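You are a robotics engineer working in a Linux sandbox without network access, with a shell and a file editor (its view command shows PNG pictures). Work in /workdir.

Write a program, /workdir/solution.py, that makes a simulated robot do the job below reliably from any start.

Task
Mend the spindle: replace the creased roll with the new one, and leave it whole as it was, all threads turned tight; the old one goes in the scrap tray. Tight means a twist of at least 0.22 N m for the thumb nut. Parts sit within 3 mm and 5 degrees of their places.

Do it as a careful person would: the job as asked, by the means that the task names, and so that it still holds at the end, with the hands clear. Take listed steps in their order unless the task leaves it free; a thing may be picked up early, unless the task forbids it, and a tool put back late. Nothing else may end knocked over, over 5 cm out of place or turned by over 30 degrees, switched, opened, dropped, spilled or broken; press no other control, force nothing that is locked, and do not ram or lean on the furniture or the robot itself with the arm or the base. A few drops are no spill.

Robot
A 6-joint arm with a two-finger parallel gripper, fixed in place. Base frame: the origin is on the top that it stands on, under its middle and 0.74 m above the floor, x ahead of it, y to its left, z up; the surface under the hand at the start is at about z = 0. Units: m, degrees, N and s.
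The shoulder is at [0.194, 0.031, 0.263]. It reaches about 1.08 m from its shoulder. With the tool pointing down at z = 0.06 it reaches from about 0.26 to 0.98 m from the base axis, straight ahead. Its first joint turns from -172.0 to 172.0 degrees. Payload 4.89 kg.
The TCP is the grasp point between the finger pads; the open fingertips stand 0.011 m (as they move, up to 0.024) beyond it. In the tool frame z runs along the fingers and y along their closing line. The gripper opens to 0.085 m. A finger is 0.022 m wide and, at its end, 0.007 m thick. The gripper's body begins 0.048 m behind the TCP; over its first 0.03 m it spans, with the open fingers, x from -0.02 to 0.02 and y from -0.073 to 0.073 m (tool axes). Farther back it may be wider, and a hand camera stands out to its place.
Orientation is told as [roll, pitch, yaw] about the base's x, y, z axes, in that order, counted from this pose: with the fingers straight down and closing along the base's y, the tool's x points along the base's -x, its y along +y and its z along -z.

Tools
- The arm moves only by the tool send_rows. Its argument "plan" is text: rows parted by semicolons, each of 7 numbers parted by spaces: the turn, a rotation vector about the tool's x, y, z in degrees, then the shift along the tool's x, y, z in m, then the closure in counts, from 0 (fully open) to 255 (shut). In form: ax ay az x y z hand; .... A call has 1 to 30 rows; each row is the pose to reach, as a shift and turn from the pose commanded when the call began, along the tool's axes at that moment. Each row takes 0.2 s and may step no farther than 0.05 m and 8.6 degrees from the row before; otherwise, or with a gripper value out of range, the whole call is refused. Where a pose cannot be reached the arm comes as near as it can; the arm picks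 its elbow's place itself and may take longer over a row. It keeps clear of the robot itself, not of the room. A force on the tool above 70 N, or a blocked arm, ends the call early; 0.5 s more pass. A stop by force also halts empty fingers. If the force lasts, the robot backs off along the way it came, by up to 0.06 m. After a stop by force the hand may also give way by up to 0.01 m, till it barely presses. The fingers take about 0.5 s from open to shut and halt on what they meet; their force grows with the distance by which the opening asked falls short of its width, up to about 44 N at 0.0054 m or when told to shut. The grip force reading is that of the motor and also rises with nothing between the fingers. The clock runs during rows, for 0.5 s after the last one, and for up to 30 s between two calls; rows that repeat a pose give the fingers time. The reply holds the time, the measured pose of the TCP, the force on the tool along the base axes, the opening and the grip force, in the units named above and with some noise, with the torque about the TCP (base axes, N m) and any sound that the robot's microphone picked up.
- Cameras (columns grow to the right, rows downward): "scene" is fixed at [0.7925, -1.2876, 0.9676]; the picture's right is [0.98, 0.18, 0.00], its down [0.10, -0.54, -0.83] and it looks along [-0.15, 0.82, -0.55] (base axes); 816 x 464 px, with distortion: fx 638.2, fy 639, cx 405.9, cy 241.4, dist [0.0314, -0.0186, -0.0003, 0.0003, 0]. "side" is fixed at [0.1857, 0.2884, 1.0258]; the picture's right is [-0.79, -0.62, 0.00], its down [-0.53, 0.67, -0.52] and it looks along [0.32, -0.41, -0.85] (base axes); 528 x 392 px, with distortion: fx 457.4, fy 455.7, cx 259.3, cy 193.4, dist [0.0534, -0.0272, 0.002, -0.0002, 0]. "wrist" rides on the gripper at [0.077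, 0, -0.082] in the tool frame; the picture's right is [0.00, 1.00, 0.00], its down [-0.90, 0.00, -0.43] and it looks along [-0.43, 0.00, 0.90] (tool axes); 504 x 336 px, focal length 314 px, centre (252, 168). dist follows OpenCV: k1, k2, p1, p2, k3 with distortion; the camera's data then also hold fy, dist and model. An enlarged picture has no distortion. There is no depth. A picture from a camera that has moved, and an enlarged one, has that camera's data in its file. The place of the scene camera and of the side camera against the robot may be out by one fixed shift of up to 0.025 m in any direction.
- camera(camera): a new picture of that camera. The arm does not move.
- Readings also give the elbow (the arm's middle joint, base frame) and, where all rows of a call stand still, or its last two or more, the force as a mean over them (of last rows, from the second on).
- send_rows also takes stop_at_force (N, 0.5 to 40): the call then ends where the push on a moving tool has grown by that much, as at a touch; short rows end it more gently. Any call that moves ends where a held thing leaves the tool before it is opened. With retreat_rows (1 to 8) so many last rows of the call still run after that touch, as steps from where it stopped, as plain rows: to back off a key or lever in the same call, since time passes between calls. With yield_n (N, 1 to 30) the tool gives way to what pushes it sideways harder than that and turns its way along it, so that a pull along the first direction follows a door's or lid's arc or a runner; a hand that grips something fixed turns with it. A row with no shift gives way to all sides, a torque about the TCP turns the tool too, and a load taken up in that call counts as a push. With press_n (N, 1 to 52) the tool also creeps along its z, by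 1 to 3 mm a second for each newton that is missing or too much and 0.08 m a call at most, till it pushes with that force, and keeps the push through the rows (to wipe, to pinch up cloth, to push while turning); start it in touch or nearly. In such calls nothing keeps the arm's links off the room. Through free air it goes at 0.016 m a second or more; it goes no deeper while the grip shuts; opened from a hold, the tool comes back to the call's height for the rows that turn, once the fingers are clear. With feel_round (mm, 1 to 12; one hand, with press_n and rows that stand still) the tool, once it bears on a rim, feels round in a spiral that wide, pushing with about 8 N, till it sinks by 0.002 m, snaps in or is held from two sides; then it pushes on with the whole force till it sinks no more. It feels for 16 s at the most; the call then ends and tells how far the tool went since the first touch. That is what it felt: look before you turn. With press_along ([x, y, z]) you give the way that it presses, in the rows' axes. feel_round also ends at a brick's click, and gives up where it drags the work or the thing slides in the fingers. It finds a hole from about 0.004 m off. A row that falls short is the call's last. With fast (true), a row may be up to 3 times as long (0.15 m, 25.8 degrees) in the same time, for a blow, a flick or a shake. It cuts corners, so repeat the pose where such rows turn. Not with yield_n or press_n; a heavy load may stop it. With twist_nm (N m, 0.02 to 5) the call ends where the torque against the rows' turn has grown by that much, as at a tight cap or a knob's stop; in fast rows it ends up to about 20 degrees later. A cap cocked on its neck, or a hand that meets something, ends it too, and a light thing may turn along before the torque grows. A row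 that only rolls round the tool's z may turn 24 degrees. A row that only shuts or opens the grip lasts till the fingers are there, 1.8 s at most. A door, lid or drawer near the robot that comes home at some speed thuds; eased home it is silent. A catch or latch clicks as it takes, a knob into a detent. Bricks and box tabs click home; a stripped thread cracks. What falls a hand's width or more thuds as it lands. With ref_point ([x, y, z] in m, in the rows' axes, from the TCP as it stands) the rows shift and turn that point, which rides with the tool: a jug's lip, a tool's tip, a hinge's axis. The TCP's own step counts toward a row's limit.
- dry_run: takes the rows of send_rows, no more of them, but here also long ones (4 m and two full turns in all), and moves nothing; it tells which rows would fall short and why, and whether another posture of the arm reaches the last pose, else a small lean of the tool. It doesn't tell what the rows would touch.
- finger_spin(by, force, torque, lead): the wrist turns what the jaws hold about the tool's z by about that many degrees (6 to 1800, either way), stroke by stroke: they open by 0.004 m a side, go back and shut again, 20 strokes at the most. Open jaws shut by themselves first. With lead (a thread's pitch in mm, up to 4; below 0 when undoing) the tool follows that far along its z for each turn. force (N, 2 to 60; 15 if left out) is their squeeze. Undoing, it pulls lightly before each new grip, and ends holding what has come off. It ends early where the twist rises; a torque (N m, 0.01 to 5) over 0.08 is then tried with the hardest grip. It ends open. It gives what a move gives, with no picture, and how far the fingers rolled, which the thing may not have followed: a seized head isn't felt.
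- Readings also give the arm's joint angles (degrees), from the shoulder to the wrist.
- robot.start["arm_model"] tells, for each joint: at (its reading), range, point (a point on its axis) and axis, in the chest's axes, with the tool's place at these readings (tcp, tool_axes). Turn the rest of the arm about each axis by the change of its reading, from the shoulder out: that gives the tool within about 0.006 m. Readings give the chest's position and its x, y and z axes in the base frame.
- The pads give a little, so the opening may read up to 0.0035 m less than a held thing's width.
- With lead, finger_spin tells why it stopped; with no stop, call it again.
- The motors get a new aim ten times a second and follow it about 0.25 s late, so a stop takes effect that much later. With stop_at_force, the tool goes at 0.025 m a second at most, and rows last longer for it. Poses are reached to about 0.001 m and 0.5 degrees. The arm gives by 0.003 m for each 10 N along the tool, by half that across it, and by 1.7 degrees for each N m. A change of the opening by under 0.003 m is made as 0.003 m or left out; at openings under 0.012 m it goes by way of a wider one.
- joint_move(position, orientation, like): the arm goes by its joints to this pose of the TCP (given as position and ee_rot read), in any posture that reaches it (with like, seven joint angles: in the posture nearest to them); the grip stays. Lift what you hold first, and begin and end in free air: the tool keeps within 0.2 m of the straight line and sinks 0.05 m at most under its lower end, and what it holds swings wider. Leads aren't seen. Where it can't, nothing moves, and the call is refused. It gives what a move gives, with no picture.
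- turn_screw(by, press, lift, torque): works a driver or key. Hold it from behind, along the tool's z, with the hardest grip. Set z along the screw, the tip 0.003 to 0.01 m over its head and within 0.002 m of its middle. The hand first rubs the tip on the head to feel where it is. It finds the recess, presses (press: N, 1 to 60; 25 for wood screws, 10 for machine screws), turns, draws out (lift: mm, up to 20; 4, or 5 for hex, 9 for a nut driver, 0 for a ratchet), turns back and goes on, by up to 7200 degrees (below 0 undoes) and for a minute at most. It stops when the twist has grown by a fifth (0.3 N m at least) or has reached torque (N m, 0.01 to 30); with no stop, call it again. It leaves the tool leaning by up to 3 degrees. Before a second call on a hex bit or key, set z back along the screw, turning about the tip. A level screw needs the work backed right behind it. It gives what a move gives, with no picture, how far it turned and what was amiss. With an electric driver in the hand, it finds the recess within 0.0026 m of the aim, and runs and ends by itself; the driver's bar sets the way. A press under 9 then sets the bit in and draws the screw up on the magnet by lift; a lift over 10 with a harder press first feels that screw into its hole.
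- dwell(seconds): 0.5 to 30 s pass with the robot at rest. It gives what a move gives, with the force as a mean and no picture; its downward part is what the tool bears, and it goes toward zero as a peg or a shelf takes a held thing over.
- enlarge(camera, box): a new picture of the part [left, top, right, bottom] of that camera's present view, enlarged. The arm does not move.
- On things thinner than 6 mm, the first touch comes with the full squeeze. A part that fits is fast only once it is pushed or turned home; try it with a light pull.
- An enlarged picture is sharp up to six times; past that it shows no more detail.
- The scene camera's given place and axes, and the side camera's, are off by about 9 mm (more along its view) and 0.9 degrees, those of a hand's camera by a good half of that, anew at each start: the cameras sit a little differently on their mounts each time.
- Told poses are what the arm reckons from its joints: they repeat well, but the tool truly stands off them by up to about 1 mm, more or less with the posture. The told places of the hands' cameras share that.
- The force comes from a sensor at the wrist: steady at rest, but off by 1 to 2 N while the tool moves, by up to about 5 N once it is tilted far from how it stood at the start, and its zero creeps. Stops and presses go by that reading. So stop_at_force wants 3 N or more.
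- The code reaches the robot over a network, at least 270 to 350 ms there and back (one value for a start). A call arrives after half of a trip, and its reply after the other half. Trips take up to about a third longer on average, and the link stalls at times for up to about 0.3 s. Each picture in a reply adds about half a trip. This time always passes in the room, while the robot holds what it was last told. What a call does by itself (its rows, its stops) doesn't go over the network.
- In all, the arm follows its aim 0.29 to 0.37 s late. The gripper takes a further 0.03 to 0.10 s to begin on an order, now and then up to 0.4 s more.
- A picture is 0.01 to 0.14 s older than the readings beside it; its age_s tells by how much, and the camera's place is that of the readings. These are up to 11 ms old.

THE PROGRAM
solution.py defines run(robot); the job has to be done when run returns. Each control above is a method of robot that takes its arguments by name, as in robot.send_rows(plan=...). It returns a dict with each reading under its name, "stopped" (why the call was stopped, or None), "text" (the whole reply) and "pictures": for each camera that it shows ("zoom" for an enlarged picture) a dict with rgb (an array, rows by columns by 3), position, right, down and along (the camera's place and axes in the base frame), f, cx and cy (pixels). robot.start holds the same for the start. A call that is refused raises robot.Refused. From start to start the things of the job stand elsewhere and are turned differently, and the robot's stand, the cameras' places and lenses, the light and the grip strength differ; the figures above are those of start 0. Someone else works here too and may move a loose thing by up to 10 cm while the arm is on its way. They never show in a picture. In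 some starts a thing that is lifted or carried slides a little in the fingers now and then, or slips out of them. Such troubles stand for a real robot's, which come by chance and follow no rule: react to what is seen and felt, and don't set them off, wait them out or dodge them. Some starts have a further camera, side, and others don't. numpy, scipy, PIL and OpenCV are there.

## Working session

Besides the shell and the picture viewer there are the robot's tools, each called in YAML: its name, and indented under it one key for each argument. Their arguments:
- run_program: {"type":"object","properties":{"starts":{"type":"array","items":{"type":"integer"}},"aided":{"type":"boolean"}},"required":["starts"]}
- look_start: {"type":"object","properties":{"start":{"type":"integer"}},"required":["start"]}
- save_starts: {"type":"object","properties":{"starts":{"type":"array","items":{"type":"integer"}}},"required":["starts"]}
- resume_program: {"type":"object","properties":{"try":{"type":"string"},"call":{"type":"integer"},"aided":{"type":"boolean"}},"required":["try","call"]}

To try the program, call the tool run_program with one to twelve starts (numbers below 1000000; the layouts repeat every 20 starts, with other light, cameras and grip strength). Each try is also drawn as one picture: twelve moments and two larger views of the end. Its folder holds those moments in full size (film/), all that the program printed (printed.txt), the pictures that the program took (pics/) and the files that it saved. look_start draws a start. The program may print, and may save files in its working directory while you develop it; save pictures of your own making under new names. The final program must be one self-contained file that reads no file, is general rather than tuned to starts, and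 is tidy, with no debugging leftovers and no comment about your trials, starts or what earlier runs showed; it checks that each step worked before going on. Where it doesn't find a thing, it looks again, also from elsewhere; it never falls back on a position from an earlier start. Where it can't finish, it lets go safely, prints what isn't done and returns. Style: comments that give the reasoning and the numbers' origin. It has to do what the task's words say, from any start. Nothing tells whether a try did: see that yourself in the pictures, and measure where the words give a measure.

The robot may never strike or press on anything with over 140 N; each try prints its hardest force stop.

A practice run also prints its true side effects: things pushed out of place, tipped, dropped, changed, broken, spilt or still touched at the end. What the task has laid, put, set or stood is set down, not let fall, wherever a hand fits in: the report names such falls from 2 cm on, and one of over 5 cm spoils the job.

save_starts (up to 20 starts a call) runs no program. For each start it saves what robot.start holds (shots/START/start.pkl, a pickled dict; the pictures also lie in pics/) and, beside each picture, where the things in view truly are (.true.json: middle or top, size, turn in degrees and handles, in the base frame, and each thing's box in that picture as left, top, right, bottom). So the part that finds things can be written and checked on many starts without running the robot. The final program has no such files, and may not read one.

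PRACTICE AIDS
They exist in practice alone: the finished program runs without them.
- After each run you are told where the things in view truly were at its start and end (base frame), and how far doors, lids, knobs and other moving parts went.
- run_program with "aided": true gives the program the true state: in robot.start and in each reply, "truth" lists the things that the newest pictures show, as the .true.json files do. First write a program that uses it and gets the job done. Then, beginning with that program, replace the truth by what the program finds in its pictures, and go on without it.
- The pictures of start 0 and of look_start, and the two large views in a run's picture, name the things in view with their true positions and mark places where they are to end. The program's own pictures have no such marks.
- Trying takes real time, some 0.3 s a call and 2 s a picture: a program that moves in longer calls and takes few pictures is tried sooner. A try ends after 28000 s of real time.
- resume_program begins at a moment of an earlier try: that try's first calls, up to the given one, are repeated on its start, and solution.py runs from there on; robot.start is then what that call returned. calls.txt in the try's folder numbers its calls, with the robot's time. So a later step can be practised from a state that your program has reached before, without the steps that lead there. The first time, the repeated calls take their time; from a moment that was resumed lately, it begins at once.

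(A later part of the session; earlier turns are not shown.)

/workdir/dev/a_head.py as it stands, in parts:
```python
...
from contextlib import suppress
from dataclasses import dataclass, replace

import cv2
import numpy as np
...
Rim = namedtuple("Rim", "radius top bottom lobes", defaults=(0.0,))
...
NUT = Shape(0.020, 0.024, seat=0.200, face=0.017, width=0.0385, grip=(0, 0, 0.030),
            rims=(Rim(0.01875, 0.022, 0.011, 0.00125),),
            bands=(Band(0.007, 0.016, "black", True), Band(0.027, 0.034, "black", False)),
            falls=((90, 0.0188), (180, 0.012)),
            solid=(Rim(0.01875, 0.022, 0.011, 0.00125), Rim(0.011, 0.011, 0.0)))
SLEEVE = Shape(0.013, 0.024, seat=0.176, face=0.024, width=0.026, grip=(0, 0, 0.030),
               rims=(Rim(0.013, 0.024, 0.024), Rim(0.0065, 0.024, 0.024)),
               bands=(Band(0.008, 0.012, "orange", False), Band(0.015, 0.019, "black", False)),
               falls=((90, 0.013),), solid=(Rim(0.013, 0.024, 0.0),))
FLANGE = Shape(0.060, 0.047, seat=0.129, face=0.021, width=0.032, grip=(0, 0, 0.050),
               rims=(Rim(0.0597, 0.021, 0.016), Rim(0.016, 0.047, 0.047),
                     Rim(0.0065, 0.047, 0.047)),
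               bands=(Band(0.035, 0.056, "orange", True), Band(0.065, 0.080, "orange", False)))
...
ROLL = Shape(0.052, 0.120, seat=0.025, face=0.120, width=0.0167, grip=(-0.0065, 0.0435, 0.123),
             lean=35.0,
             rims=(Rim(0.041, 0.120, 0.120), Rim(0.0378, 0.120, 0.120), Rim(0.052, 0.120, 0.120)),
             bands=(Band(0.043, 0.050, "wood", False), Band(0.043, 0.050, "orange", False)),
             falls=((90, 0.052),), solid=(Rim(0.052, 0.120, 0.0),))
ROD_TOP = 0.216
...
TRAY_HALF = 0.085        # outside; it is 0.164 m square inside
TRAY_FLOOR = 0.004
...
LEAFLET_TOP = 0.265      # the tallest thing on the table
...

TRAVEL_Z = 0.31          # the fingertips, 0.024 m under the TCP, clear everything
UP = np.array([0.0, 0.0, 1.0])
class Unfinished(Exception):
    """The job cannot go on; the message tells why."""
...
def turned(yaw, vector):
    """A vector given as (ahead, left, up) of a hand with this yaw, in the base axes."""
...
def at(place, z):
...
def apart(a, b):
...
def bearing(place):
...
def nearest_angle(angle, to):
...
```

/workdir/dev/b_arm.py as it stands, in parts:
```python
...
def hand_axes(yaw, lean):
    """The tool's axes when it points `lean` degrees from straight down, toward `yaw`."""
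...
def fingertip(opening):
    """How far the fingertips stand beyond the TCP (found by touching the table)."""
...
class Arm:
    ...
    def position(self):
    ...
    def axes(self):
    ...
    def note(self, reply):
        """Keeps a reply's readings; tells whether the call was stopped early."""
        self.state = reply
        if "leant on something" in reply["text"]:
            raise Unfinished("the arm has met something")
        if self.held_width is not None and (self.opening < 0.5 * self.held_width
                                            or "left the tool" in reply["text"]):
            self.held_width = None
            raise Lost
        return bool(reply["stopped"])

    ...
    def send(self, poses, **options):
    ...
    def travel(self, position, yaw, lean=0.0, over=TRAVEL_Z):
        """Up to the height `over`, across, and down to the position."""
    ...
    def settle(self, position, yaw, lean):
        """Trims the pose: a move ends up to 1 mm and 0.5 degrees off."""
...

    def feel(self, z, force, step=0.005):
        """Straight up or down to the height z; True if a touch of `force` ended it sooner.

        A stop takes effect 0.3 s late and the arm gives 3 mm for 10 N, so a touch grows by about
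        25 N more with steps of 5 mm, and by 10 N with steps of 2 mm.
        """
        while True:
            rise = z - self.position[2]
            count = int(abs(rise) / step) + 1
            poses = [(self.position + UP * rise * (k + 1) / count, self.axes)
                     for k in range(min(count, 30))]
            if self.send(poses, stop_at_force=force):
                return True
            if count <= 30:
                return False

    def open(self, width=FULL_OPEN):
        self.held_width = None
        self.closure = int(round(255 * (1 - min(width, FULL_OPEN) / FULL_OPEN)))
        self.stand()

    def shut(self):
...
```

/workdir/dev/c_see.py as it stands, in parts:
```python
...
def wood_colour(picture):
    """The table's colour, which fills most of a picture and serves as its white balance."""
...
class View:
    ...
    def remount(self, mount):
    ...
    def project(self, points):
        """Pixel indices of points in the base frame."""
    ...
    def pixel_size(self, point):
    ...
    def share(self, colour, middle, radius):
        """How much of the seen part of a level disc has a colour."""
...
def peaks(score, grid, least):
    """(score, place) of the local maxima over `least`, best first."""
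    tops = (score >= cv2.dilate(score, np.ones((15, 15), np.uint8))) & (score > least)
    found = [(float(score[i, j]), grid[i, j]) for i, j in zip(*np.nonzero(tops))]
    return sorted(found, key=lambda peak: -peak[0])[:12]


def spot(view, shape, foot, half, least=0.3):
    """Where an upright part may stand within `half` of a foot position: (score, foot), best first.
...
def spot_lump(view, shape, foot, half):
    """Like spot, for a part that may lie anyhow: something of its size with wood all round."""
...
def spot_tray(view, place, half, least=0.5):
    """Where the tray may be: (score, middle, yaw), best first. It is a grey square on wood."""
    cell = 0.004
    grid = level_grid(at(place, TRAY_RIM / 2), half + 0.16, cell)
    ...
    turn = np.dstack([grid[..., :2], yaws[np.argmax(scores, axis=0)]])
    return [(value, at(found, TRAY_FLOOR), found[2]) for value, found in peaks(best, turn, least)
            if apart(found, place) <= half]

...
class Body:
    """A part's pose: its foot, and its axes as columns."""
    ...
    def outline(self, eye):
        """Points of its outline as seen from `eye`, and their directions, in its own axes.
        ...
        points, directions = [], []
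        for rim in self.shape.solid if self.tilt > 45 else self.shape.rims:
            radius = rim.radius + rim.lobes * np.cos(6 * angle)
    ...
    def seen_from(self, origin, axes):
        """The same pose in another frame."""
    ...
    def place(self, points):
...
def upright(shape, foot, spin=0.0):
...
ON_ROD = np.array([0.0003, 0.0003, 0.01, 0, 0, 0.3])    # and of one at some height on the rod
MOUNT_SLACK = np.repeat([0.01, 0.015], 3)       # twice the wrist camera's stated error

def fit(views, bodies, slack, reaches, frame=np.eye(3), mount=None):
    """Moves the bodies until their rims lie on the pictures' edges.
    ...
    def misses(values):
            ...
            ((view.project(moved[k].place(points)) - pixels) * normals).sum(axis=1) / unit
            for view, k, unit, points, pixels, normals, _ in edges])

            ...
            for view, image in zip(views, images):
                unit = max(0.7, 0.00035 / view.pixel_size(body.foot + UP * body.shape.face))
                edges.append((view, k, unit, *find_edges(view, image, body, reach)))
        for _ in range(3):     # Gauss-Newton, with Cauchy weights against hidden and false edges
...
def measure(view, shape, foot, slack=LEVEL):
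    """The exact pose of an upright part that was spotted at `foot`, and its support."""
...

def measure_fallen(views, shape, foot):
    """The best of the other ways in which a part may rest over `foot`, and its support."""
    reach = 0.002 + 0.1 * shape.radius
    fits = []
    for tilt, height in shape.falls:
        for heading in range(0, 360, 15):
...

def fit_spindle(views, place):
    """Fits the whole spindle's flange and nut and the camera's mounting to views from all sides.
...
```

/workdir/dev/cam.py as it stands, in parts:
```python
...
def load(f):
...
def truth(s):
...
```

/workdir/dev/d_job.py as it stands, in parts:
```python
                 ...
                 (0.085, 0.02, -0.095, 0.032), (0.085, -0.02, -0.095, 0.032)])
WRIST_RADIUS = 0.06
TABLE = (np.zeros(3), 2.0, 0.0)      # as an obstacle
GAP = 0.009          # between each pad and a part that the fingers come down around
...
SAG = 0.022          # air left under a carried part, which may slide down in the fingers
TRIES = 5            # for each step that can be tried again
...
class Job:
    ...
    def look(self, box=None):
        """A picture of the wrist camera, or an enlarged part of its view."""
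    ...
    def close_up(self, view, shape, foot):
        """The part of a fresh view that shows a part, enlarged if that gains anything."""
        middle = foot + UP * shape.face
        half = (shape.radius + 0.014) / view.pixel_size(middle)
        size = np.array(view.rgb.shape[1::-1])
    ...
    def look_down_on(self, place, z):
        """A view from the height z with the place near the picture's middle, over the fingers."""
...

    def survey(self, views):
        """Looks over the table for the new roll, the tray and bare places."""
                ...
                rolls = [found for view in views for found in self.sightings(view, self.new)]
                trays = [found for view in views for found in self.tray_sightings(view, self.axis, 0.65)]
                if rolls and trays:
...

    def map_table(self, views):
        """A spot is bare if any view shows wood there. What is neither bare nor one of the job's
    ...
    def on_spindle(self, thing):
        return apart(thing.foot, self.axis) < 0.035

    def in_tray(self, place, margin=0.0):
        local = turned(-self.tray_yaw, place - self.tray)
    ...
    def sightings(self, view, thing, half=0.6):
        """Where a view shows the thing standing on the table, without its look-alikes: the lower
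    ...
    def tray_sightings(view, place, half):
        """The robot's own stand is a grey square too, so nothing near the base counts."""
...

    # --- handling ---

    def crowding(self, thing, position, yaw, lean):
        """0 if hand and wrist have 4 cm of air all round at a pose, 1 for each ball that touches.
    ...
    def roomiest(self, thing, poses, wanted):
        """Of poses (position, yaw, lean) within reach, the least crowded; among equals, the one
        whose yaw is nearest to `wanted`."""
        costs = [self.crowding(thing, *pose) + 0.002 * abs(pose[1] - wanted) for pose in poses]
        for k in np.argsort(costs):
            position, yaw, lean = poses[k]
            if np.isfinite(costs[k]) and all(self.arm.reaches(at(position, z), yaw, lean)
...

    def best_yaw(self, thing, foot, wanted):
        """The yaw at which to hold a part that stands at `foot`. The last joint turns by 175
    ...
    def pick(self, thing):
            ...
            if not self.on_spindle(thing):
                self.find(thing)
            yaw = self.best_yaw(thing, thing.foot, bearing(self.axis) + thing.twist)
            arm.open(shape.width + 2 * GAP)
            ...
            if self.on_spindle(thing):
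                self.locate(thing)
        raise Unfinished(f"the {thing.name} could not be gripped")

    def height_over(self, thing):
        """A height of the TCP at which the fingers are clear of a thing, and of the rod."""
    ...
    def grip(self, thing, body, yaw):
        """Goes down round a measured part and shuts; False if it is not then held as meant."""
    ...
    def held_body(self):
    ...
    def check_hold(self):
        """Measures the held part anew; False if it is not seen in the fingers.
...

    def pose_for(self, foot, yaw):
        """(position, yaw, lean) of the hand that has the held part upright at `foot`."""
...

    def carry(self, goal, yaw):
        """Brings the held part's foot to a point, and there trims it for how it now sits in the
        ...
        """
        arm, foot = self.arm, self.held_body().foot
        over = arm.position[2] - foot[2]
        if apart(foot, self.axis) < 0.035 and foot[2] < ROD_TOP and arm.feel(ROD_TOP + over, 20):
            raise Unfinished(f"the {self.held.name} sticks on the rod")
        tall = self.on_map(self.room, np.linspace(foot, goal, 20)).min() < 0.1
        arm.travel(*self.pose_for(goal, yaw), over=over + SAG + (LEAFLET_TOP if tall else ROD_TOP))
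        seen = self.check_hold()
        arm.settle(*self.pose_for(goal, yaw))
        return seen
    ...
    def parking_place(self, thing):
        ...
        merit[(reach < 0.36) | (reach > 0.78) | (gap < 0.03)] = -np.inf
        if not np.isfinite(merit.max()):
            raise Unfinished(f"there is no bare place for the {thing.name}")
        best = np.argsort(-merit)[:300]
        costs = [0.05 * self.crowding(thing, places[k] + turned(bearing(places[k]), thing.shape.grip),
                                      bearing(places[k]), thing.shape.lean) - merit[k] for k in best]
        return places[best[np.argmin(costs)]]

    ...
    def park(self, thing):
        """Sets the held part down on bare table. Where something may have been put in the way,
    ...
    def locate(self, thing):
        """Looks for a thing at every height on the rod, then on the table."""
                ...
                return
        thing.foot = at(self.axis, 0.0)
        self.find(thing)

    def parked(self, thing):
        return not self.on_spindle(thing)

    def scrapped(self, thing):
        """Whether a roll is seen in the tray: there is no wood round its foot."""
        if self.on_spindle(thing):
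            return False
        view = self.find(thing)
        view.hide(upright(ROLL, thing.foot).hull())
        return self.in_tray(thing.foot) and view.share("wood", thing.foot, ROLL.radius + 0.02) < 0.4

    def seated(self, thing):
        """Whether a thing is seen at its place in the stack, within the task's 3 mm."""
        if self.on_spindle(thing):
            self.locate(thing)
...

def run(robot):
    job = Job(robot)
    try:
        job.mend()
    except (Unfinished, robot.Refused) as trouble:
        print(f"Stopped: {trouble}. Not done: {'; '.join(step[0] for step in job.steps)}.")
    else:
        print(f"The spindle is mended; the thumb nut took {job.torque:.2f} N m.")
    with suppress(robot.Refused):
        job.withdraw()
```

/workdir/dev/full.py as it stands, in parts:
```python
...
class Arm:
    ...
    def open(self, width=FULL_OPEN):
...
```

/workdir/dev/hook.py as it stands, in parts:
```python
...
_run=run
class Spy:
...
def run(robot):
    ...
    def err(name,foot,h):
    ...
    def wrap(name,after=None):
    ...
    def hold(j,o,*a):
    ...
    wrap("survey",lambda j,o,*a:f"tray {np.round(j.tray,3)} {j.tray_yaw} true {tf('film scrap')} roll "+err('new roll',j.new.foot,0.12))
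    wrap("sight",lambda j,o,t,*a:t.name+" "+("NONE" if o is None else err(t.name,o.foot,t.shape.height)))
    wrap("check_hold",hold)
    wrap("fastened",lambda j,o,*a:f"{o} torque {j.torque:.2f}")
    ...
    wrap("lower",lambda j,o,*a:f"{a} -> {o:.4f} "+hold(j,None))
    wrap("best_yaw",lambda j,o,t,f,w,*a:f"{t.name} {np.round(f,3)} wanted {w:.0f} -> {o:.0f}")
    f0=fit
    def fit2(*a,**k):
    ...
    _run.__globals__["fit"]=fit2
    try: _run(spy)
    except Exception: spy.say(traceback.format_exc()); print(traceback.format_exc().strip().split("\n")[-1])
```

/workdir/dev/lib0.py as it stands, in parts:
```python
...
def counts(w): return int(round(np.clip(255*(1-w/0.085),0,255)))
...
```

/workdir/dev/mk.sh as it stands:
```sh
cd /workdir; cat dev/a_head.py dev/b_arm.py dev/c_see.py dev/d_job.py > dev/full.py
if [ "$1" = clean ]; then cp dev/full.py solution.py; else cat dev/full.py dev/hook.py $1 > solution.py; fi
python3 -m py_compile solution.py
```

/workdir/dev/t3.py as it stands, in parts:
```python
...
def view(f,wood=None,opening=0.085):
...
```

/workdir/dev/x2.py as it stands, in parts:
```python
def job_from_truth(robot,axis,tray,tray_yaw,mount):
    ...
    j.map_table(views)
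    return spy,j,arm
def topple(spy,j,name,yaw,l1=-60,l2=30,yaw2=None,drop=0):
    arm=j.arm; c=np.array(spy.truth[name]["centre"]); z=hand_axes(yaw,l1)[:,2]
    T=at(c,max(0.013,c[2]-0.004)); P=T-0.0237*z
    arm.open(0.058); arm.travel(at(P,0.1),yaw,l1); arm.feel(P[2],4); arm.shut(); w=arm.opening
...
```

```bash
cd /workdir; P=runs/022_start46/pics; python3 dev/mont.py 5 330 $P/127_wrist.png $P/129_wrist.png $P/130_zoom.png $P/133_wrist.png $P/134_zoom.png $P/145_wrist.png $P/147_wrist.png $P/148_zoom.png $P/150_wrist.png $P/151_zoom.png $P/162_wrist.png $P/165_wrist.png $P/166_zoom.png $P/168_wrist.png $P/169_zoom.png; cat runs/022_start46/printed.txt; ls m.png dev/m.png 2>/dev/null
```

```text
brake sleeve w 0.0256 [0.404, -0.268, 0.013] 42.0 90 pic 23
thumb nut w 0.0384 [0.496, -0.378, 0.019] 41.0 90 pic 39
thumb nut w 0.0376 [0.494, -0.378, 0.012] 85.0 180 pic 55
m.png
```

View /workdir/m.png

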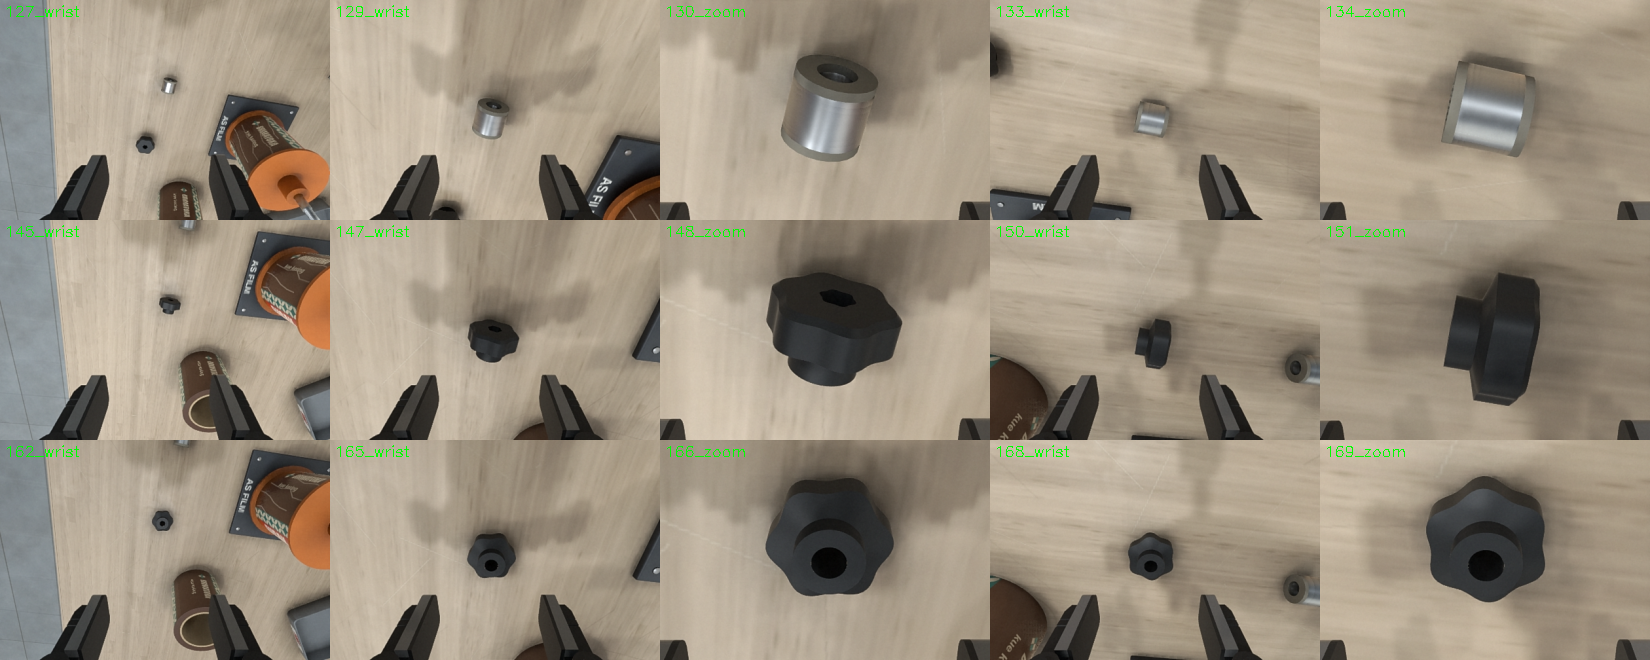

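```bash
cd /workdir; sed -i 's/\/ unit$/\/ sigma/; s/for view, k, unit, points/for view, k, sigma, points/; s/unit = max(0.7/sigma = max(0.7/; s/edges.append((view, k, unit,/edges.append((view, k, sigma,/' dev/c_see.py; sh dev/mk.sh
cat > dev/t5.py <<'E'
import sys,time; sys.path.insert(0,'dev')
from t3 import *
P='runs/022_start46/pics/'
mount=np.array([2.9,-6,6.2,8,2.5,0.5])/1e3
wood=wood_colour(load(P+'105_wrist.png'))
def V(n):
    f=glob.glob(P+n+'_*.png')[0]; v=view(f,wood,0.058); v.remount(mount); return v
for shape,true,far,near in ((SLEEVE,(0.404,-0.268,0),'127',('129','130','133','134')),(NUT,(0.496,-0.378,0),'145',('147','148','150','151')),(NUT,(0.494,-0.378,0),'162',('165','166','168','169')),(NUT,(0.496,-0.378,0),'127',())):
    true=np.array(true); v=V(far)
    print('upright',[(round(s,2),np.round((f-true)*1e3)) for s,f in spot(v,shape,true,0.16)])
    print('lump',[(round(s,2),np.round((f-true)*1e3)) for s,f in spot_lump(v,shape,true,0.16)])
    if not near: continue
    vs=[V(n) for n in near]
    for v in vs[::2]:
        print('  near upright',[(round(s,2),np.round((f-true)*1e3)) for s,f in spot(v,shape,true,0.012,least=0.2)],'lump',[(round(s,2),np.round((f-true)*1e3)) for s,f in spot_lump(v,shape,true,0.03)])
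    for v in vs[1::2]:
        b,s=measure(v,shape,true); print('  measure upright',round(s,2),np.round((b.foot-true)*1e3,1))
    for use in ([vs[1]],[vs[3]],vs[1::2]):
        t=time.time(); b,s=measure_fallen(use,shape,true+[0.002,0.002,0]); print('  fallen',round(s,2),np.round((b.middle-true)*1e3,1),round(b.tilt),round(bearing(b.axes[:,2])),round(time.time()-t,1))
E
python3 dev/t5.py
```

```text
upright [(0.38, array([-1.,  1.,  0.]))]
lump [(0.66, array([  86., -122.,    0.])), (0.65, array([  73., -107.,    0.])), (0.53, array([0., 1., 0.])), (0.5, array([98., 83.,  0.]))]
  near upright [(0.28, array([ 4., -3.,  0.])), (0.27, array([-1.,  2.,  0.])), (0.25, array([-10.,  11.,   0.]))] lump [(0.64, array([-3.,  5.,  0.]))]
  near upright [(0.33, array([-7., -9.,  0.])), (0.24, array([-2., -5.,  0.])), (0.23, array([-6., -1.,  0.])), (0.23, array([4., 1., 0.])), (0.22, array([0., 5., 0.]))] lump [(0.57, array([-1.,  0.,  0.])), (0.57, array([3., 4., 0.])), (0.57, array([3., 5., 0.])), (0.57, array([3., 5., 0.])), (0.57, array([3., 5., 0.])), (0.57, array([2., 6., 0.])), (0.57, array([3., 6., 0.]))]
  measure upright 0.21 [ 0.7 -0.3  0. ]
  measure upright 0.19 [-0.1  0.4  0. ]
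  fallen 0.97 [ 0.6  0.1 13. ] 90 -48 0.1
  fallen 0.83 [ 0.4  0.9 13. ] 90 132 0.1
  fallen 0.85 [ 0.4  0.5 13. ] 90 132 0.3
upright [(0.77, array([ 91., 111.,   0.])), (0.68, array([1., 1., 0.]))]
lump [(0.59, array([0., 0., 0.])), (0.59, array([-1.,  1.,  0.])), (0.59, array([0., 1., 0.])), (0.59, array([-4.,  2.,  0.])), (0.59, array([-2.,  2.,  0.])), (0.59, array([-1.,  2.,  0.])), (0.59, array([0., 2., 0.])), (0.59, array([-5.,  4.,  0.])), (0.59, array([-4.,  4.,  0.])), (0.59, array([-2.,  4.,  0.])), (0.59, array([-1.,  4.,  0.])), (0.59, array([-4.,  5.,  0.]))]
  near upright [(0.78, array([ 3., -1.,  0.]))] lump [(0.79, array([-2.,  5.,  0.]))]
  near upright [(0.83, array([1., 5., 0.]))] lump [(0.61, array([-3.,  4.,  0.]))]
  measure upright 0.2 [-0.7  0.2  0. ]
  measure upright 0.19 [0.2 0.1 0. ]
  fallen 0.34 [ 0.2  1.2 18.8] 90 129 0.4
  fallen 0.41 [ 0.4  2.1 18.8] 90 127 0.4
  fallen 0.31 [ 0.2  1.6 18.8] 90 129 0.7
upright [(1.0, array([0., 1., 0.])), (0.79, array([ 94., 111.,   0.]))]
lump [(0.67, array([-2.,  1.,  0.])), (0.67, array([-1.,  1.,  0.])), (0.67, array([-2.,  2.,  0.])), (0.67, array([-1.,  2.,  0.])), (0.67, array([-2.,  4.,  0.])), (0.67, array([-1.,  4.,  0.])), (0.67, array([-1.,  5.,  0.])), (0.51, array([ 92., 115.,   0.])), (0.47, array([135.,  -2.,   0.]))]
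  near upright [(1.0, array([-2.,  2.,  0.])), (1.0, array([-1.,  2.,  0.])), (1.0, array([-1.,  2.,  0.])), (1.0, array([-2.,  3.,  0.])), (1.0, array([-1.,  3.,  0.]))] lump [(0.76, array([-4.,  6.,  0.]))]
  near upright [(1.0, array([-2., -2.,  0.])), (1.0, array([-1., -2.,  0.])), (1.0, array([-2., -2.,  0.])), (1.0, array([-1., -2.,  0.])), (1.0, array([-1., -2.,  0.])), (1.0, array([-1., -1.,  0.]))] lump [(0.7, array([-2., -6.,  0.])), (0.7, array([-2., -6.,  0.])), (0.7, array([-3., -5.,  0.])), (0.7, array([-3., -5.,  0.])), (0.7, array([-2., -5.,  0.])), (0.7, array([-2., -5.,  0.])), (0.7, array([-4., -5.,  0.])), (0.7, array([-3., -5.,  0.])), (0.7, array([-3., -5.,  0.])), (0.7, array([-2., -5.,  0.])), (0.7, array([-5., -4.,  0.])), (0.7, array([-4., -4.,  0.]))]
  measure upright 0.37 [-1.6  3.   0. ]
  measure upright 0.32 [-1.4 -2.1  0. ]
  fallen 0.65 [ 0.9  0.6 12. ] 180 25 0.3
  fallen 0.54 [ 0.9  0.8 12. ] 180 26 0.3
  fallen 0.62 [ 0.9  0.7 12. ] 180 25 0.7
upright [(1.0, array([-10.,  -7.,   0.])), (0.36, array([ 50., 144.,   0.]))]
lump [(0.78, array([-16.,  -1.,   0.])), (0.48, array([149.,   9.,   0.]))]
```

```bash
cd /workdir; cat > dev/t6.py <<'E'
import sys,time; sys.path.insert(0,'dev')
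from t3 import *
P='runs/022_start46/pics/'
mount=np.array([2.9,-6,6.2,8,2.5,0.5])/1e3
wood=wood_colour(load(P+'105_wrist.png'))
def V(n):
    f=glob.glob(P+n+'_*.png')[0]; v=view(f,wood,0.058); v.remount(mount); return v
ims=[]
for true,near in (((0.496,-0.378,0),('148','151')),((0.494,-0.378,0),('166','169'))):
    vs=[V(n) for n in near]
    b,s=measure_fallen(vs,NUT,np.array(true)); print(s,b.middle,b.axes[:,2])
    for v in vs:
        im=np.clip(255*(v.rgb/255)**0.6,0,255).astype(np.uint8)[...,::-1].copy()
        k=800/im.shape[1]; im=cv2.resize(im,None,fx=k,fy=k)
        for p in v.project(b.place(b.outline(v.eye)[0])): cv2.circle(im,tuple(int(x) for x in (p+0.5)*k),1,(0,0,255),-1)
        ims.append(im)
cv2.imwrite('m.png',np.vstack([np.hstack(ims[:2]),np.hstack(ims[2:])]))
E
python3 dev/t6.py
```

```text
0.30833333333333335 [ 0.49615203 -0.37643692  0.0188    ] [-6.25473962e-01  7.80245040e-01  4.85722573e-17]
0.6142241379310345 [ 0.49488172 -0.37732318  0.012     ] [ 1.10647151e-16  5.24862446e-17 -1.00000000e+00]
```

View /workdir/m.png

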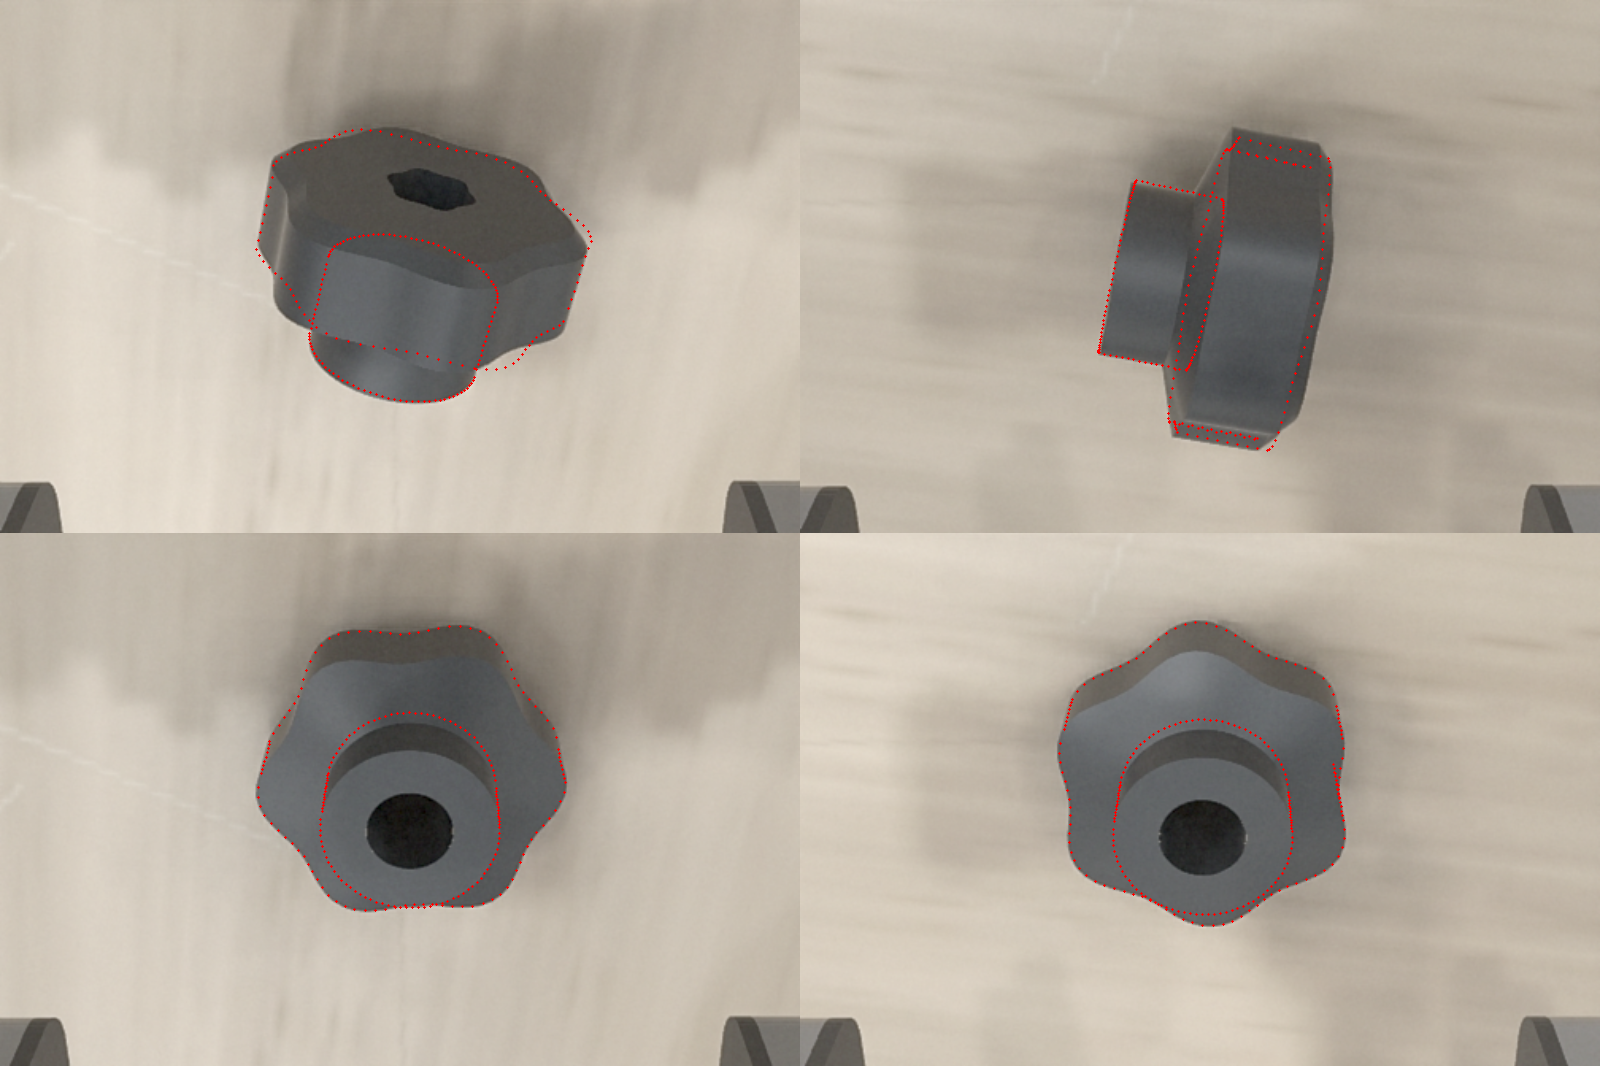

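```bash
cd /workdir; python3 - <<'E'
import re
p='dev/a_head.py'; s=open(p).read()
s=s.replace("from dataclasses import dataclass, replace\n","from dataclasses import dataclass, replace\nfrom itertools import product\n")
s=s.replace("falls=((90, 0.0188), (180, 0.012)),","falls=((55, 0.016), (90, 0.019), (180, 0.012)),")
s=s.replace("Rim(0.011, 0.011, 0.0)))","Rim(0.011, 0.008, 0.0)))")
s=s.replace("TRAVEL_Z = 0.31 ","FALLEN = 30              # a part that is tilted by more does not stand on its foot\nTRAVEL_Z = 0.31 ")
open(p,'w').write(s)
p='dev/c_see.py'; s=open(p).read()
s=s.replace("self.tilt > 45","self.tilt > FALLEN")
a=s.index("\n\n\n\ndef measure_fallen"); b=s.index("def fit_spindle")
s=s[:a]+'''

def measure_fallen(view, shape, foot):
    """The best of the other ways in which a part may rest over `foot`, and its support."""
    reach = 0.002 + 0.1 * shape.radius
    spins = (0, 20, 40) if shape is NUT else (0,)
    fits = []
    for (tilt, height), heading, spin in product(shape.falls, range(0, 360, 20), spins):
        axes = Rotation.from_euler("zyz", [spin, tilt, heading], degrees=True).as_matrix()
        body = Body(shape, at(foot, height) - shape.height / 2 * axes[:, 2], axes)
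        fits.append(fit([view], [body], LYING, (2 * reach, 2 * reach, reach, 0.002, 0.001)))
    best = max(fits, key=lambda result: result.support)
    return best.bodies[0], best.support


'''+s[b:]
s=s.replace("MOUNT_SLACK = np","LYING = np.array([0.02, 0.02, 0.0003, 0.02, 0.02, 0.3])\nMOUNT_SLACK = np",1)
open(p,'w').write(s)
E
sh dev/mk.sh
cat > dev/t5.py <<'E'
import sys,time; sys.path.insert(0,'dev')
from t3 import *
import full
P='runs/022_start46/pics/'
mount=np.array([2.9,-6,6.2,8,2.5,0.5])/1e3
wood=wood_colour(load(P+'105_wrist.png'))
def V(n):
    f=glob.glob(P+n+'_*.png')[0]; v=view(f,wood,0.058); v.remount(mount); return v
rng=np.random.default_rng(0)
for shape,true,near in ((SLEEVE,(0.404,-0.268,0),('130','134')),(NUT,(0.496,-0.378,0),('148','151')),(NUT,(0.494,-0.378,0),('166','169'))):
    true=np.array(true)
    for n in near:
        v=V(n)
        for off in ((0,0),(5,0),(-3,5),(-4,-6)):
            t=time.time(); b,s=measure_fallen(v,shape,true+np.r_[off,0]/1e3); print(n,off,'  fallen',round(s,2),np.round((b.middle-true)*1e3,1),round(b.tilt),round(bearing(b.axes[:,2])),round(time.time()-t,1))
E
python3 dev/t5.py
```

```text
130 (0, 0)   fallen 0.96 [ 0.6  0.1 12.9] 90 -48 0.2
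130 (5, 0)   fallen 0.96 [ 0.6  0.1 12.9] 90 -48 0.2
130 (-3, 5)   fallen 0.96 [ 0.6  0.1 12.9] 90 -48 0.2
130 (-4, -6)   fallen 0.92 [ 0.6  0.1 12.9] 90 -47 0.2
134 (0, 0)   fallen 0.9 [ 0.5  0.7 13.1] 90 132 0.2
134 (5, 0)   fallen 0.83 [ 0.5  0.9 12.9] 90 132 0.2
134 (-3, 5)   fallen 0.9 [ 0.5  0.8 13.1] 90 132 0.2
134 (-4, -6)   fallen 0.83 [ 0.5  0.9 12.9] 90 132 0.2
148 (0, 0)   fallen 0.59 [-0.2  1.3 19.2] 88 130 1.9
148 (5, 0)   fallen 0.59 [-0.2  1.3 19.2] 88 130 1.8
148 (-3, 5)   fallen 0.59 [-0.2  1.3 19.2] 88 130 1.8
148 (-4, -6)   fallen 0.59 [-0.2  1.3 19.2] 88 130 1.7
151 (0, 0)   fallen 0.56 [-0.1  1.4 19.4] 93 129 1.9
151 (5, 0)   fallen 0.54 [-0.1  1.5 19.3] 93 129 1.8
151 (-3, 5)   fallen 0.56 [-0.2  1.4 19.3] 93 129 1.7
151 (-4, -6)   fallen 0.59 [-0.3  1.3 19.3] 93 129 1.7
166 (0, 0)   fallen 0.73 [ 0.7  0.8 12.4] 180 109 1.7
166 (5, 0)   fallen 0.81 [ 0.7  0.8 12.5] 180 91 1.7
166 (-3, 5)   fallen 0.8 [ 0.7  0.8 12.5] 180 93 1.7
166 (-4, -6)   fallen 0.5 [ 0.7  0.2 12.3] 178 87 1.8
169 (0, 0)   fallen 0.74 [ 0.6  0.4 12.7] 180 -150 1.8
169 (5, 0)   fallen 0.74 [ 0.6  0.4 12.7] 180 -154 1.7
169 (-3, 5)   fallen 0.75 [ 0.7  0.4 12.7] 180 -127 1.7
169 (-4, -6)   fallen 0.74 [ 0.7  0.4 12.6] 180 -122 1.8
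```

```bash
cd /workdir; python3 - <<'E'
def sub(p,pairs):
    s=open(p).read()
    for a,b in pairs:
        assert s.count(a)==1,(p,a,s.count(a))
        s=s.replace(a,b)
    open(p,'w').write(s)
def between(p,a,b,new):
    s=open(p).read(); i=s.index(a); j=s.index(b,i); open(p,'w').write(s[:i]+new+s[j:])

between('dev/b_arm.py','    def feel(self','    def open(self','''    def feel_to(self, goal, force, step=0.005):
        """Straight to a position; True if a touch of `force` ended it sooner.

        A stop takes effect 0.3 s late and the arm gives 3 mm for 10 N, so a touch grows by about
        25 N more with steps of 5 mm, and by 10 N with steps of 2 mm.
        """
        while True:
            way = goal - self.position
            count = int(np.linalg.norm(way) / step) + 1
            poses = [(self.position + way * (k + 1) / count, self.axes)
                     for k in range(min(count, 30))]
            if self.send(poses, stop_at_force=force):
                return True
            if count <= 30:
                return False

    def feel(self, z, force, step=0.005):
        """The same, straight up or down to the height z."""
        return self.feel_to(at(self.position, z), force, step)

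''')
sub('dev/b_arm.py',[('in reply["text"]\n\n\n\n    def wrist','in reply["text"]\n\n    def wrist')])
sub('dev/c_see.py',[('''    tops = (score >= cv2.dilate''','''    score = score + 0.001 * cv2.GaussianBlur(score, (0, 0), 5)      # gives a plateau a summit
    tops = (score >= cv2.dilate''')])
J='dev/d_job.py'
sub(J,[("WRIST_RADIUS = 0.06\n","WRIST_RADIUS = 0.065\n"),
("half = (shape.radius + 0.014) / view.pixel_size(middle)","half = (np.hypot(shape.radius, shape.height / 2) + 0.011) / view.pixel_size(middle)"),
])
between(J,'    def survey(self','    def map_table','''    def table_views(self):
        """Views over the whole table, nearest first, as long as they are asked for."""
        for reach, turn in ((0.36, -25), (0.62, -22), (0.66, 8), (0.45, 30), (0.72, 30),
                            (0.72, -50), (0.4, -60)):
            yaw = bearing(self.axis) + turn
            self.arm.travel(turned(yaw, [reach, 0, 0.42]), yaw)
            yield self.look()

    def survey(self, views):
        """Looks over the table for the new roll, the tray and bare places."""
        for view in views:
            view.remount(self.mount)
        for count, latest in enumerate(self.table_views(), 1):
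            views.append(latest)
            if count >= 3:
                rolls = [hit for view in views for hit in self.sightings(view, self.new, 0.6)]
                trays = [hit for view in views for hit in tray_sightings(view, self.axis, 0.65)]
                if rolls and trays:
                    break
        else:
            raise Unfinished(f"the {'scrap tray' if rolls else 'new roll'} was not found")
        self.new.foot = max(rolls, key=lambda hit: hit[0])[1]
        _, self.tray, self.tray_yaw = max(trays, key=lambda hit: hit[0])
        self.map_table(views)

''')
sub(J,[("tray_sightings(view, self.axis, 0.65)","spot_tray(view, self.axis, 0.65)")])
between(J,'    def in_tray(self','    # --- handling ---','''    def sightings(self, view, thing, half, finder=spot):
        """Where a view may show the thing on the table: (score, foot), best first. The spindle
        and the other things are ruled out, for flanges and rolls look alike."""
        shape = thing.shape
        taken = [(self.axis, FLANGE.radius + 0.02)] + [
            (other.foot, other.shape.radius) for other in self.things
            if other is not thing and other.foot is not None]
        middle = self.axis if thing.foot is None else thing.foot
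        return [(score, foot) for score, foot in finder(view, shape, at(middle, 0.0), half)
                if all(apart(foot, place) > radius + shape.radius - 0.02 for place, radius in taken)]

    def search(self, place):
        """Views of a place, then of the table round it, as long as they are asked for."""
        yield self.look_down_on(place, TRAVEL_Z)
        for turn in (90, 270, 180, 0):
            yield self.look_down_on(place + turned(bearing(place) + turn, [0.16, 0, 0]), 0.36)
        yield from self.table_views()

    def recognise(self, view, thing, foot):
        """The pose of a thing that a fresh view has spotted; None if it is something else."""
        shape = thing.shape
        view = self.close_up(view, shape, foot)
        body, support = measure(view, shape, foot)
        if support < 0.6 and shape.falls and not self.on_spindle(thing):
            fallen, more = measure_fallen(view, shape, foot)
            if more > max(support, 0.45):     # among so many poses, some fit a little by chance
                return fallen
        return body if support > 0.35 else None

    def find(self, thing):
        """The pose of a thing on the table. The search starts where it last was."""
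        thing.foot = at(thing.foot, 0.0)
        for count, view in enumerate(self.search(thing.foot)):
            for finder in (spot, spot_lump):
                for _, foot in self.sightings(view, thing, 0.6 if count else 0.16, finder)[:2]:
                    body = self.recognise(view, thing, foot)
                    if body is not None:
                        thing.foot = at(body.middle, 0.0)
                        return body
        raise Unfinished(f"the {thing.name} was not found on the table")

    def find_tray(self):
        for view in self.search(self.tray):
            found = spot_tray(view, self.tray, 0.2)
            if found:
                _, self.tray, self.tray_yaw = found[0]
                return
        raise Unfinished("the scrap tray was not found")

    def sight(self, thing):
        """The pose of a thing under the hand; None if it is not where it was expected."""
        view = self.look()
        found = spot(view, thing.shape, thing.foot, 0.012, least=0.2)
        return self.recognise(view, thing, found[0][1]) if found else None

''')
sub(J,[("        return apart(thing.foot, self.axis) < 0.035\n","        return apart(thing.foot, self.axis) < 0.035 and thing.foot[2] > 0\n")])
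sub('dev/c_see.py',[('''    return [(value, at(found, TRAY_FLOOR), found[2]) for value, found in peaks(best, turn, least)
            if apart(found, place) <= half]''','''    # The robot's own stand is a grey square too, so nothing near the base counts.
    return [(value, at(found, TRAY_FLOOR), found[2]) for value, found in peaks(best, turn, least)
            if apart(found, place) <= half and apart(found, (0, 0)) > 0.35]''')])
between(J,'    def best_yaw(self','    def height_over','''    def pose_for(self, thing, foot, yaw):
        """(position, yaw, lean) of a hand that holds the thing upright at `foot`."""
        if thing is not self.held:
            return foot + turned(yaw, thing.shape.grip), yaw, thing.shape.lean
        x, _, z = self.hold.axes[:, 2]
        lean = float(np.degrees(np.arctan2(-x, -z)))
        return foot - hand_axes(yaw, lean) @ self.hold.foot, yaw, lean

    def best_yaw(self, thing, foot, wanted):
        """The yaw at which to hold a part that stands at `foot`."""
        wanted = nearest_angle(wanted, bearing(foot))
        poses = [self.pose_for(thing, foot, yaw) for yaw in wanted + np.arange(-300, 301, 10)]
        return self.roomiest(thing, poses, wanted)[1]

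    def pick(self, thing):
        """Grips a thing upright, and measures how it sits in the fingers."""
        shape, arm = thing.shape, self.arm
        for _ in range(TRIES):
            body = upright(shape, thing.foot) if self.on_spindle(thing) else self.find(thing)
            if body.tilt < FALLEN:
                yaw = self.best_yaw(thing, thing.foot, bearing(self.axis) + thing.twist)
                arm.open(shape.width + 2 * GAP)
                arm.travel(at(thing.foot + turned(yaw, shape.grip), TRAVEL_Z), yaw, shape.lean)
                # The last look is from close by, so that little time passes before the grip.
                body = None if arm.feel(self.height_over(thing), 4) else self.sight(thing)
                if body is not None and body.tilt < FALLEN and self.grip(thing, body, yaw):
                    return
                arm.feel(TRAVEL_Z, 10)
            if self.on_spindle(thing):
                self.locate(thing)
            elif body is not None and body.tilt > FALLEN:
                self.stand_up(thing, body)
        raise Unfinished(f"the {thing.name} could not be gripped")

    def stand_up(self, thing, body):
        """Turns a fallen part toward upright, by a quarter turn at most, and parks it.

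        The fingers close across its axis and the hand swings about their closing line, between
        leans of -60 and 30 degrees, at which its body and its camera just clear the table.
        """
        shape, arm = thing.shape, self.arm
        turn, heading = min(body.tilt, 90.0), bearing(body.axes[:, 2])
        # Sleeve and roll may stand on either end; a nut on its head may be tipped any way.
        step = 30 if body.tilt > 135 else 360 if shape is NUT else 180
        poses = []
        for top in heading + np.arange(0, 360, step):
            for yaw, lean in ((top, -turn * 2 / 3), (top + 180, turn / 3)):
                if shape is ROLL and lean > 0:      # a finger has to enter its core lengthwise
                    continue
                tips = (body.middle + turned(top, [max(0.002, shape.height / 2 - 0.017), 0, -0.005])
                        + turned(yaw, [0, shape.grip[1], 0]))
                tips[2] = max(tips[2], 0.003 + 0.011 * abs(np.sin(np.radians(lean))))
                poses.append((tips - fingertip(shape.width) * hand_axes(yaw, lean)[:, 2],
                              nearest_angle(yaw, bearing(tips)), lean))
        goal, yaw, lean = self.roomiest(thing, poses, bearing(body.middle))
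        before = goal - 0.05 * hand_axes(yaw, lean)[:, 2]
        arm.open(shape.width + 2 * GAP)
        arm.travel(at(before, TRAVEL_Z), yaw, lean)
        if not (arm.feel_to(before, 4) or arm.feel_to(goal, 4, step=0.004)):
            arm.shut()
            if abs(arm.opening - shape.width) < 0.004:
                axes = Rotation.from_euler("yz", [-np.sign(lean) * turn, yaw], degrees=True)
                lying = Body(shape, body.middle - axes.apply(UP * shape.height / 2), axes.as_matrix())
                self.hold = lying.seen_from(arm.position, arm.axes)
                self.held, arm.held_width = thing, shape.width
                self.park(thing)
                return
            arm.open(shape.width + 2 * GAP)
        arm.feel_to(before, 10)
        arm.feel(TRAVEL_Z, 10)

''')
between(J,'    def pose_for(self, foot, yaw)','    def carry(','')
sub(J,[('''        """Of poses (position, yaw, lean) within reach, the least crowded; among equals, the one
        whose yaw is nearest to `wanted`."""
''','''        """Of poses (position, yaw, lean) within reach, the least crowded; among equals, the one
        whose yaw is nearest to `wanted`. The last joint turns by 175 degrees either way from the
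        arm's own bearing, of which 140 are used."""
        poses = [pose for pose in poses if abs(pose[1] - bearing(pose[0])) < 140]
'''),
('''        arm, foot = self.arm, self.held_body().foot
        over = arm.position[2] - foot[2]
''','''        arm, thing, foot = self.arm, self.held, self.held_body().foot
        over = self.pose_for(thing, goal, yaw)[0][2] - goal[2]
'''),
('''f"the {self.held.name} sticks''','''f"the {thing.name} sticks'''),
('''        arm.travel(*self.pose_for(goal, yaw), over=over + SAG + (LEAFLET_TOP if tall else ROD_TOP))
        seen = self.check_hold()
        arm.settle(*self.pose_for(goal, yaw))''','''        arm.travel(*self.pose_for(thing, goal, yaw),
                   over=over + SAG + (LEAFLET_TOP if tall else ROD_TOP))
        seen = self.check_hold()
        arm.settle(*self.pose_for(thing, goal, yaw))'''),
('''        if not np.isfinite(merit.max()):
            raise Unfinished(f"there is no bare place for the {thing.name}")
        best = np.argsort(-merit)[:300]
        costs = [0.05 * self.crowding(thing, places[k] + turned(bearing(places[k]), thing.shape.grip),
                                      bearing(places[k]), thing.shape.lean) - merit[k] for k in best]
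''','''        best = [k for k in np.argsort(-merit)[:300] if np.isfinite(merit[k])]
        if not best:
            raise Unfinished(f"there is no bare place for the {thing.name}")
        costs = [0.05 * self.crowding(thing, *self.pose_for(thing, places[k], bearing(places[k])))
                 - merit[k] for k in best]
'''),
('''        thing.foot = at(self.axis, 0.0)
        self.find(thing)
''','''        self.find(thing)
'''),
('''            self.locate(thing)
        else:
            self.find(thing)
''','''            self.locate(thing)
'''),
('''    with suppress(robot.Refused):''','''    with suppress(Unfinished, robot.Refused):'''),
])
between(J,'    def parked(self','    def seated(self','''    def parked(self, thing):
        """Whether a thing is seen on the table."""
        return not self.on_spindle(thing) and bool(self.sight(thing) or self.find(thing))

    def scrapped(self, thing):
        """Whether the roll is seen in the tray: standing, or else lying over its grey middle."""
        view = self.look_down_on(self.tray, TRAVEL_Z)
        if self.on_spindle(thing) or view.share("wood", self.tray, TRAY_HALF - 0.01) > 0.35:
            return False
        for _, thing.foot in self.sightings(view, thing, 0.16)[:1]:
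            return np.abs(turned(-self.tray_yaw, thing.foot - self.tray)).max() < TRAY_HALF
        return view.share("grey", self.tray, 0.045) < 0.5

''')
E
grep -n "in_tray\|tray_sightings\|pose_for" dev/d_job.py
python3 - <<'E'
p='/workdir/dev/hook.py'; s=open(p).read()
s=s.replace('''    wrap("check_hold",hold)''','''    wrap("recognise",lambda j,o,v,t,f,*a:t.name+f" at {np.round(f,3)} sup {spy.ms} "+("NONE" if o is None else f"tilt {o.tilt:.0f} head {bearing(o.axes[:,2]):.0f} "+err(t.name,o.middle-UP*t.shape.height/2,t.shape.height)))
    wrap("roomiest",lambda j,o,t,p,w,*a:f"{t.name} {np.round(o[0],3)} yaw {o[1]:.0f} lean {o[2]:.0f} crowd {j.crowding(t,*o):.2f}")
    spy.ms=[]
    for nm in ("measure","measure_fallen"):
        def mk(f,nm=nm):
            def g(*a,**k):
                r=f(*a,**k); spy.ms=([] if nm=="measure" else spy.ms)+[round(r[1],2)]; return r
            return g
        _run.__globals__[nm]=mk(_run.__globals__[nm])
    wrap("check_hold",hold)''')
s=s.replace('''    wrap("sight",lambda j,o,t,*a:t.name+" "+("NONE" if o is None else err(t.name,o.foot,t.shape.height)))''','''    wrap("sight",lambda j,o,t,*a:t.name+" "+("NONE" if o is None else "ok"))''')
s=s.replace('''    wrap("best_yaw",lambda j,o,t,f,w,*a:f"{t.name} {np.round(f,3)} wanted {w:.0f} -> {o:.0f}")\n''','')
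# split so that experiments can reuse the wrapping
s=s.replace("def run(robot):\n    spy=Spy(robot)\n","def run(robot):\n    spy=hooked(robot)\n    guarded(spy,_run)\ndef hooked(robot):\n    spy=Spy(robot)\n")
s=s.replace("    try: _run(spy)\n","    return spy\ndef guarded(spy,f):\n    try: f(spy)\n")
open(p,'w').write(s)
E
cat > dev/x3.py <<'E'

def job_from_truth(spy,axis,tray,tray_yaw,mount):
    j=Job(spy); spy.job=j; arm=j.arm
    j.axis=at(axis,0); j.tray=at(tray,0.004); j.tray_yaw=tray_yaw; j.mount=np.array(mount)/1e3
    arm.open(0.06)
    views=[]
    for reach,turn in ((0.36,-25),(0.62,-22),(0.66,8),(0.3,-45),(0.5,-45),(0.3,10)):
        yaw=bearing(j.axis)+turn; arm.travel(turned(yaw,[reach,0,0.42]),yaw); views.append(j.look())
    j.wood=wood_colour(views[0].picture)
    for t in j.things:
        c=spy.truth[t.name]["centre"]; t.foot=np.array(c)-UP*t.shape.height/2
        if t.foot[2]<0.015: t.foot[2]=0
    j.map_table(views)
    return j,arm
def run(robot):
    guarded(hooked(robot),exp)
def exp(spy):
    j,arm=job_from_truth(spy,(0.5944,-0.1835),(0.947,-0.209),-9,[2.9,-6,6.2,8,2.5,0.5])
    for t in (j.sleeve,j.nut):
        t.foot=t.foot+[0.05,0.03,0]
        j.pick(t); j.park(t); print(t.name,j.parked(t),spy.truth[t.name]["tilt"])
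E
sh dev/mk.sh dev/x3.py; tail -3 runs/022_start46/calls.txt
```

```text
285:    def pose_for(self, thing, foot, yaw):
296:        poses = [self.pose_for(thing, foot, yaw) for yaw in wanted + np.arange(-300, 301, 10)]
415:        over = self.pose_for(thing, goal, yaw)[0][2] - goal[2]
419:        arm.travel(*self.pose_for(thing, goal, yaw),
422:        arm.settle(*self.pose_for(thing, goal, yaw))
458:        costs = [0.05 * self.crowding(thing, *self.pose_for(thing, places[k], bearing(places[k])))
141 504.3 s send_rows
142 504.6 s camera
143 505.2 s enlarge
```

resume_program:
  try: "022_start46"
  call: 143
  aided: true

```text
start 46: the program ran to its end; ended at 531 s after 13 calls; force stops 0; side effects: none; picture: runs/023_start46/film.png
truly, at the start (base frame, m): lower flange middle [0.594, -0.184, 0.041], turned -45.0 degrees; new roll middle [0.668, -0.419, 0.06], turned -77.0 degrees; upper flange middle [0.594, -0.184, 0.153], turned -45.0 degrees; brake sleeve middle [0.594, -0.184, 0.188], turned -45.0 degrees; thumb nut middle [0.594, -0.184, 0.212], turned -45.0 degrees; creased roll middle [0.594, -0.184, 0.085], turned -45.0 degrees; film scrap top [0.947, -0.209, 0.004], turned -9.0 degrees
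truly, at the end (base frame, m): 
KeyError: 'thumb nut'
```

```bash
cd /workdir; ls runs/023_start46/pics; python3 dev/mont.py 3 400 runs/023_start46/pics/*wrist.png; tail -5 runs/023_start46/log.txt
```

```text
170_zoom.json
170_zoom.png
173_wrist.json
173_wrist.png
175_wrist.json
175_wrist.png
177_wrist.json
177_wrist.png
179_wrist.json
179_wrist.png
182_wrist.json
182_wrist.png
184_wrist.json
184_wrist.png
  File "solution.py", line 1411, in job_from_truth
    c=spy.truth[t.name]["centre"]; t.foot=np.array(c)-UP*t.shape.height/2
      ~~~~~~~~~^^^^^^^^
KeyError: 'thumb nut'
```

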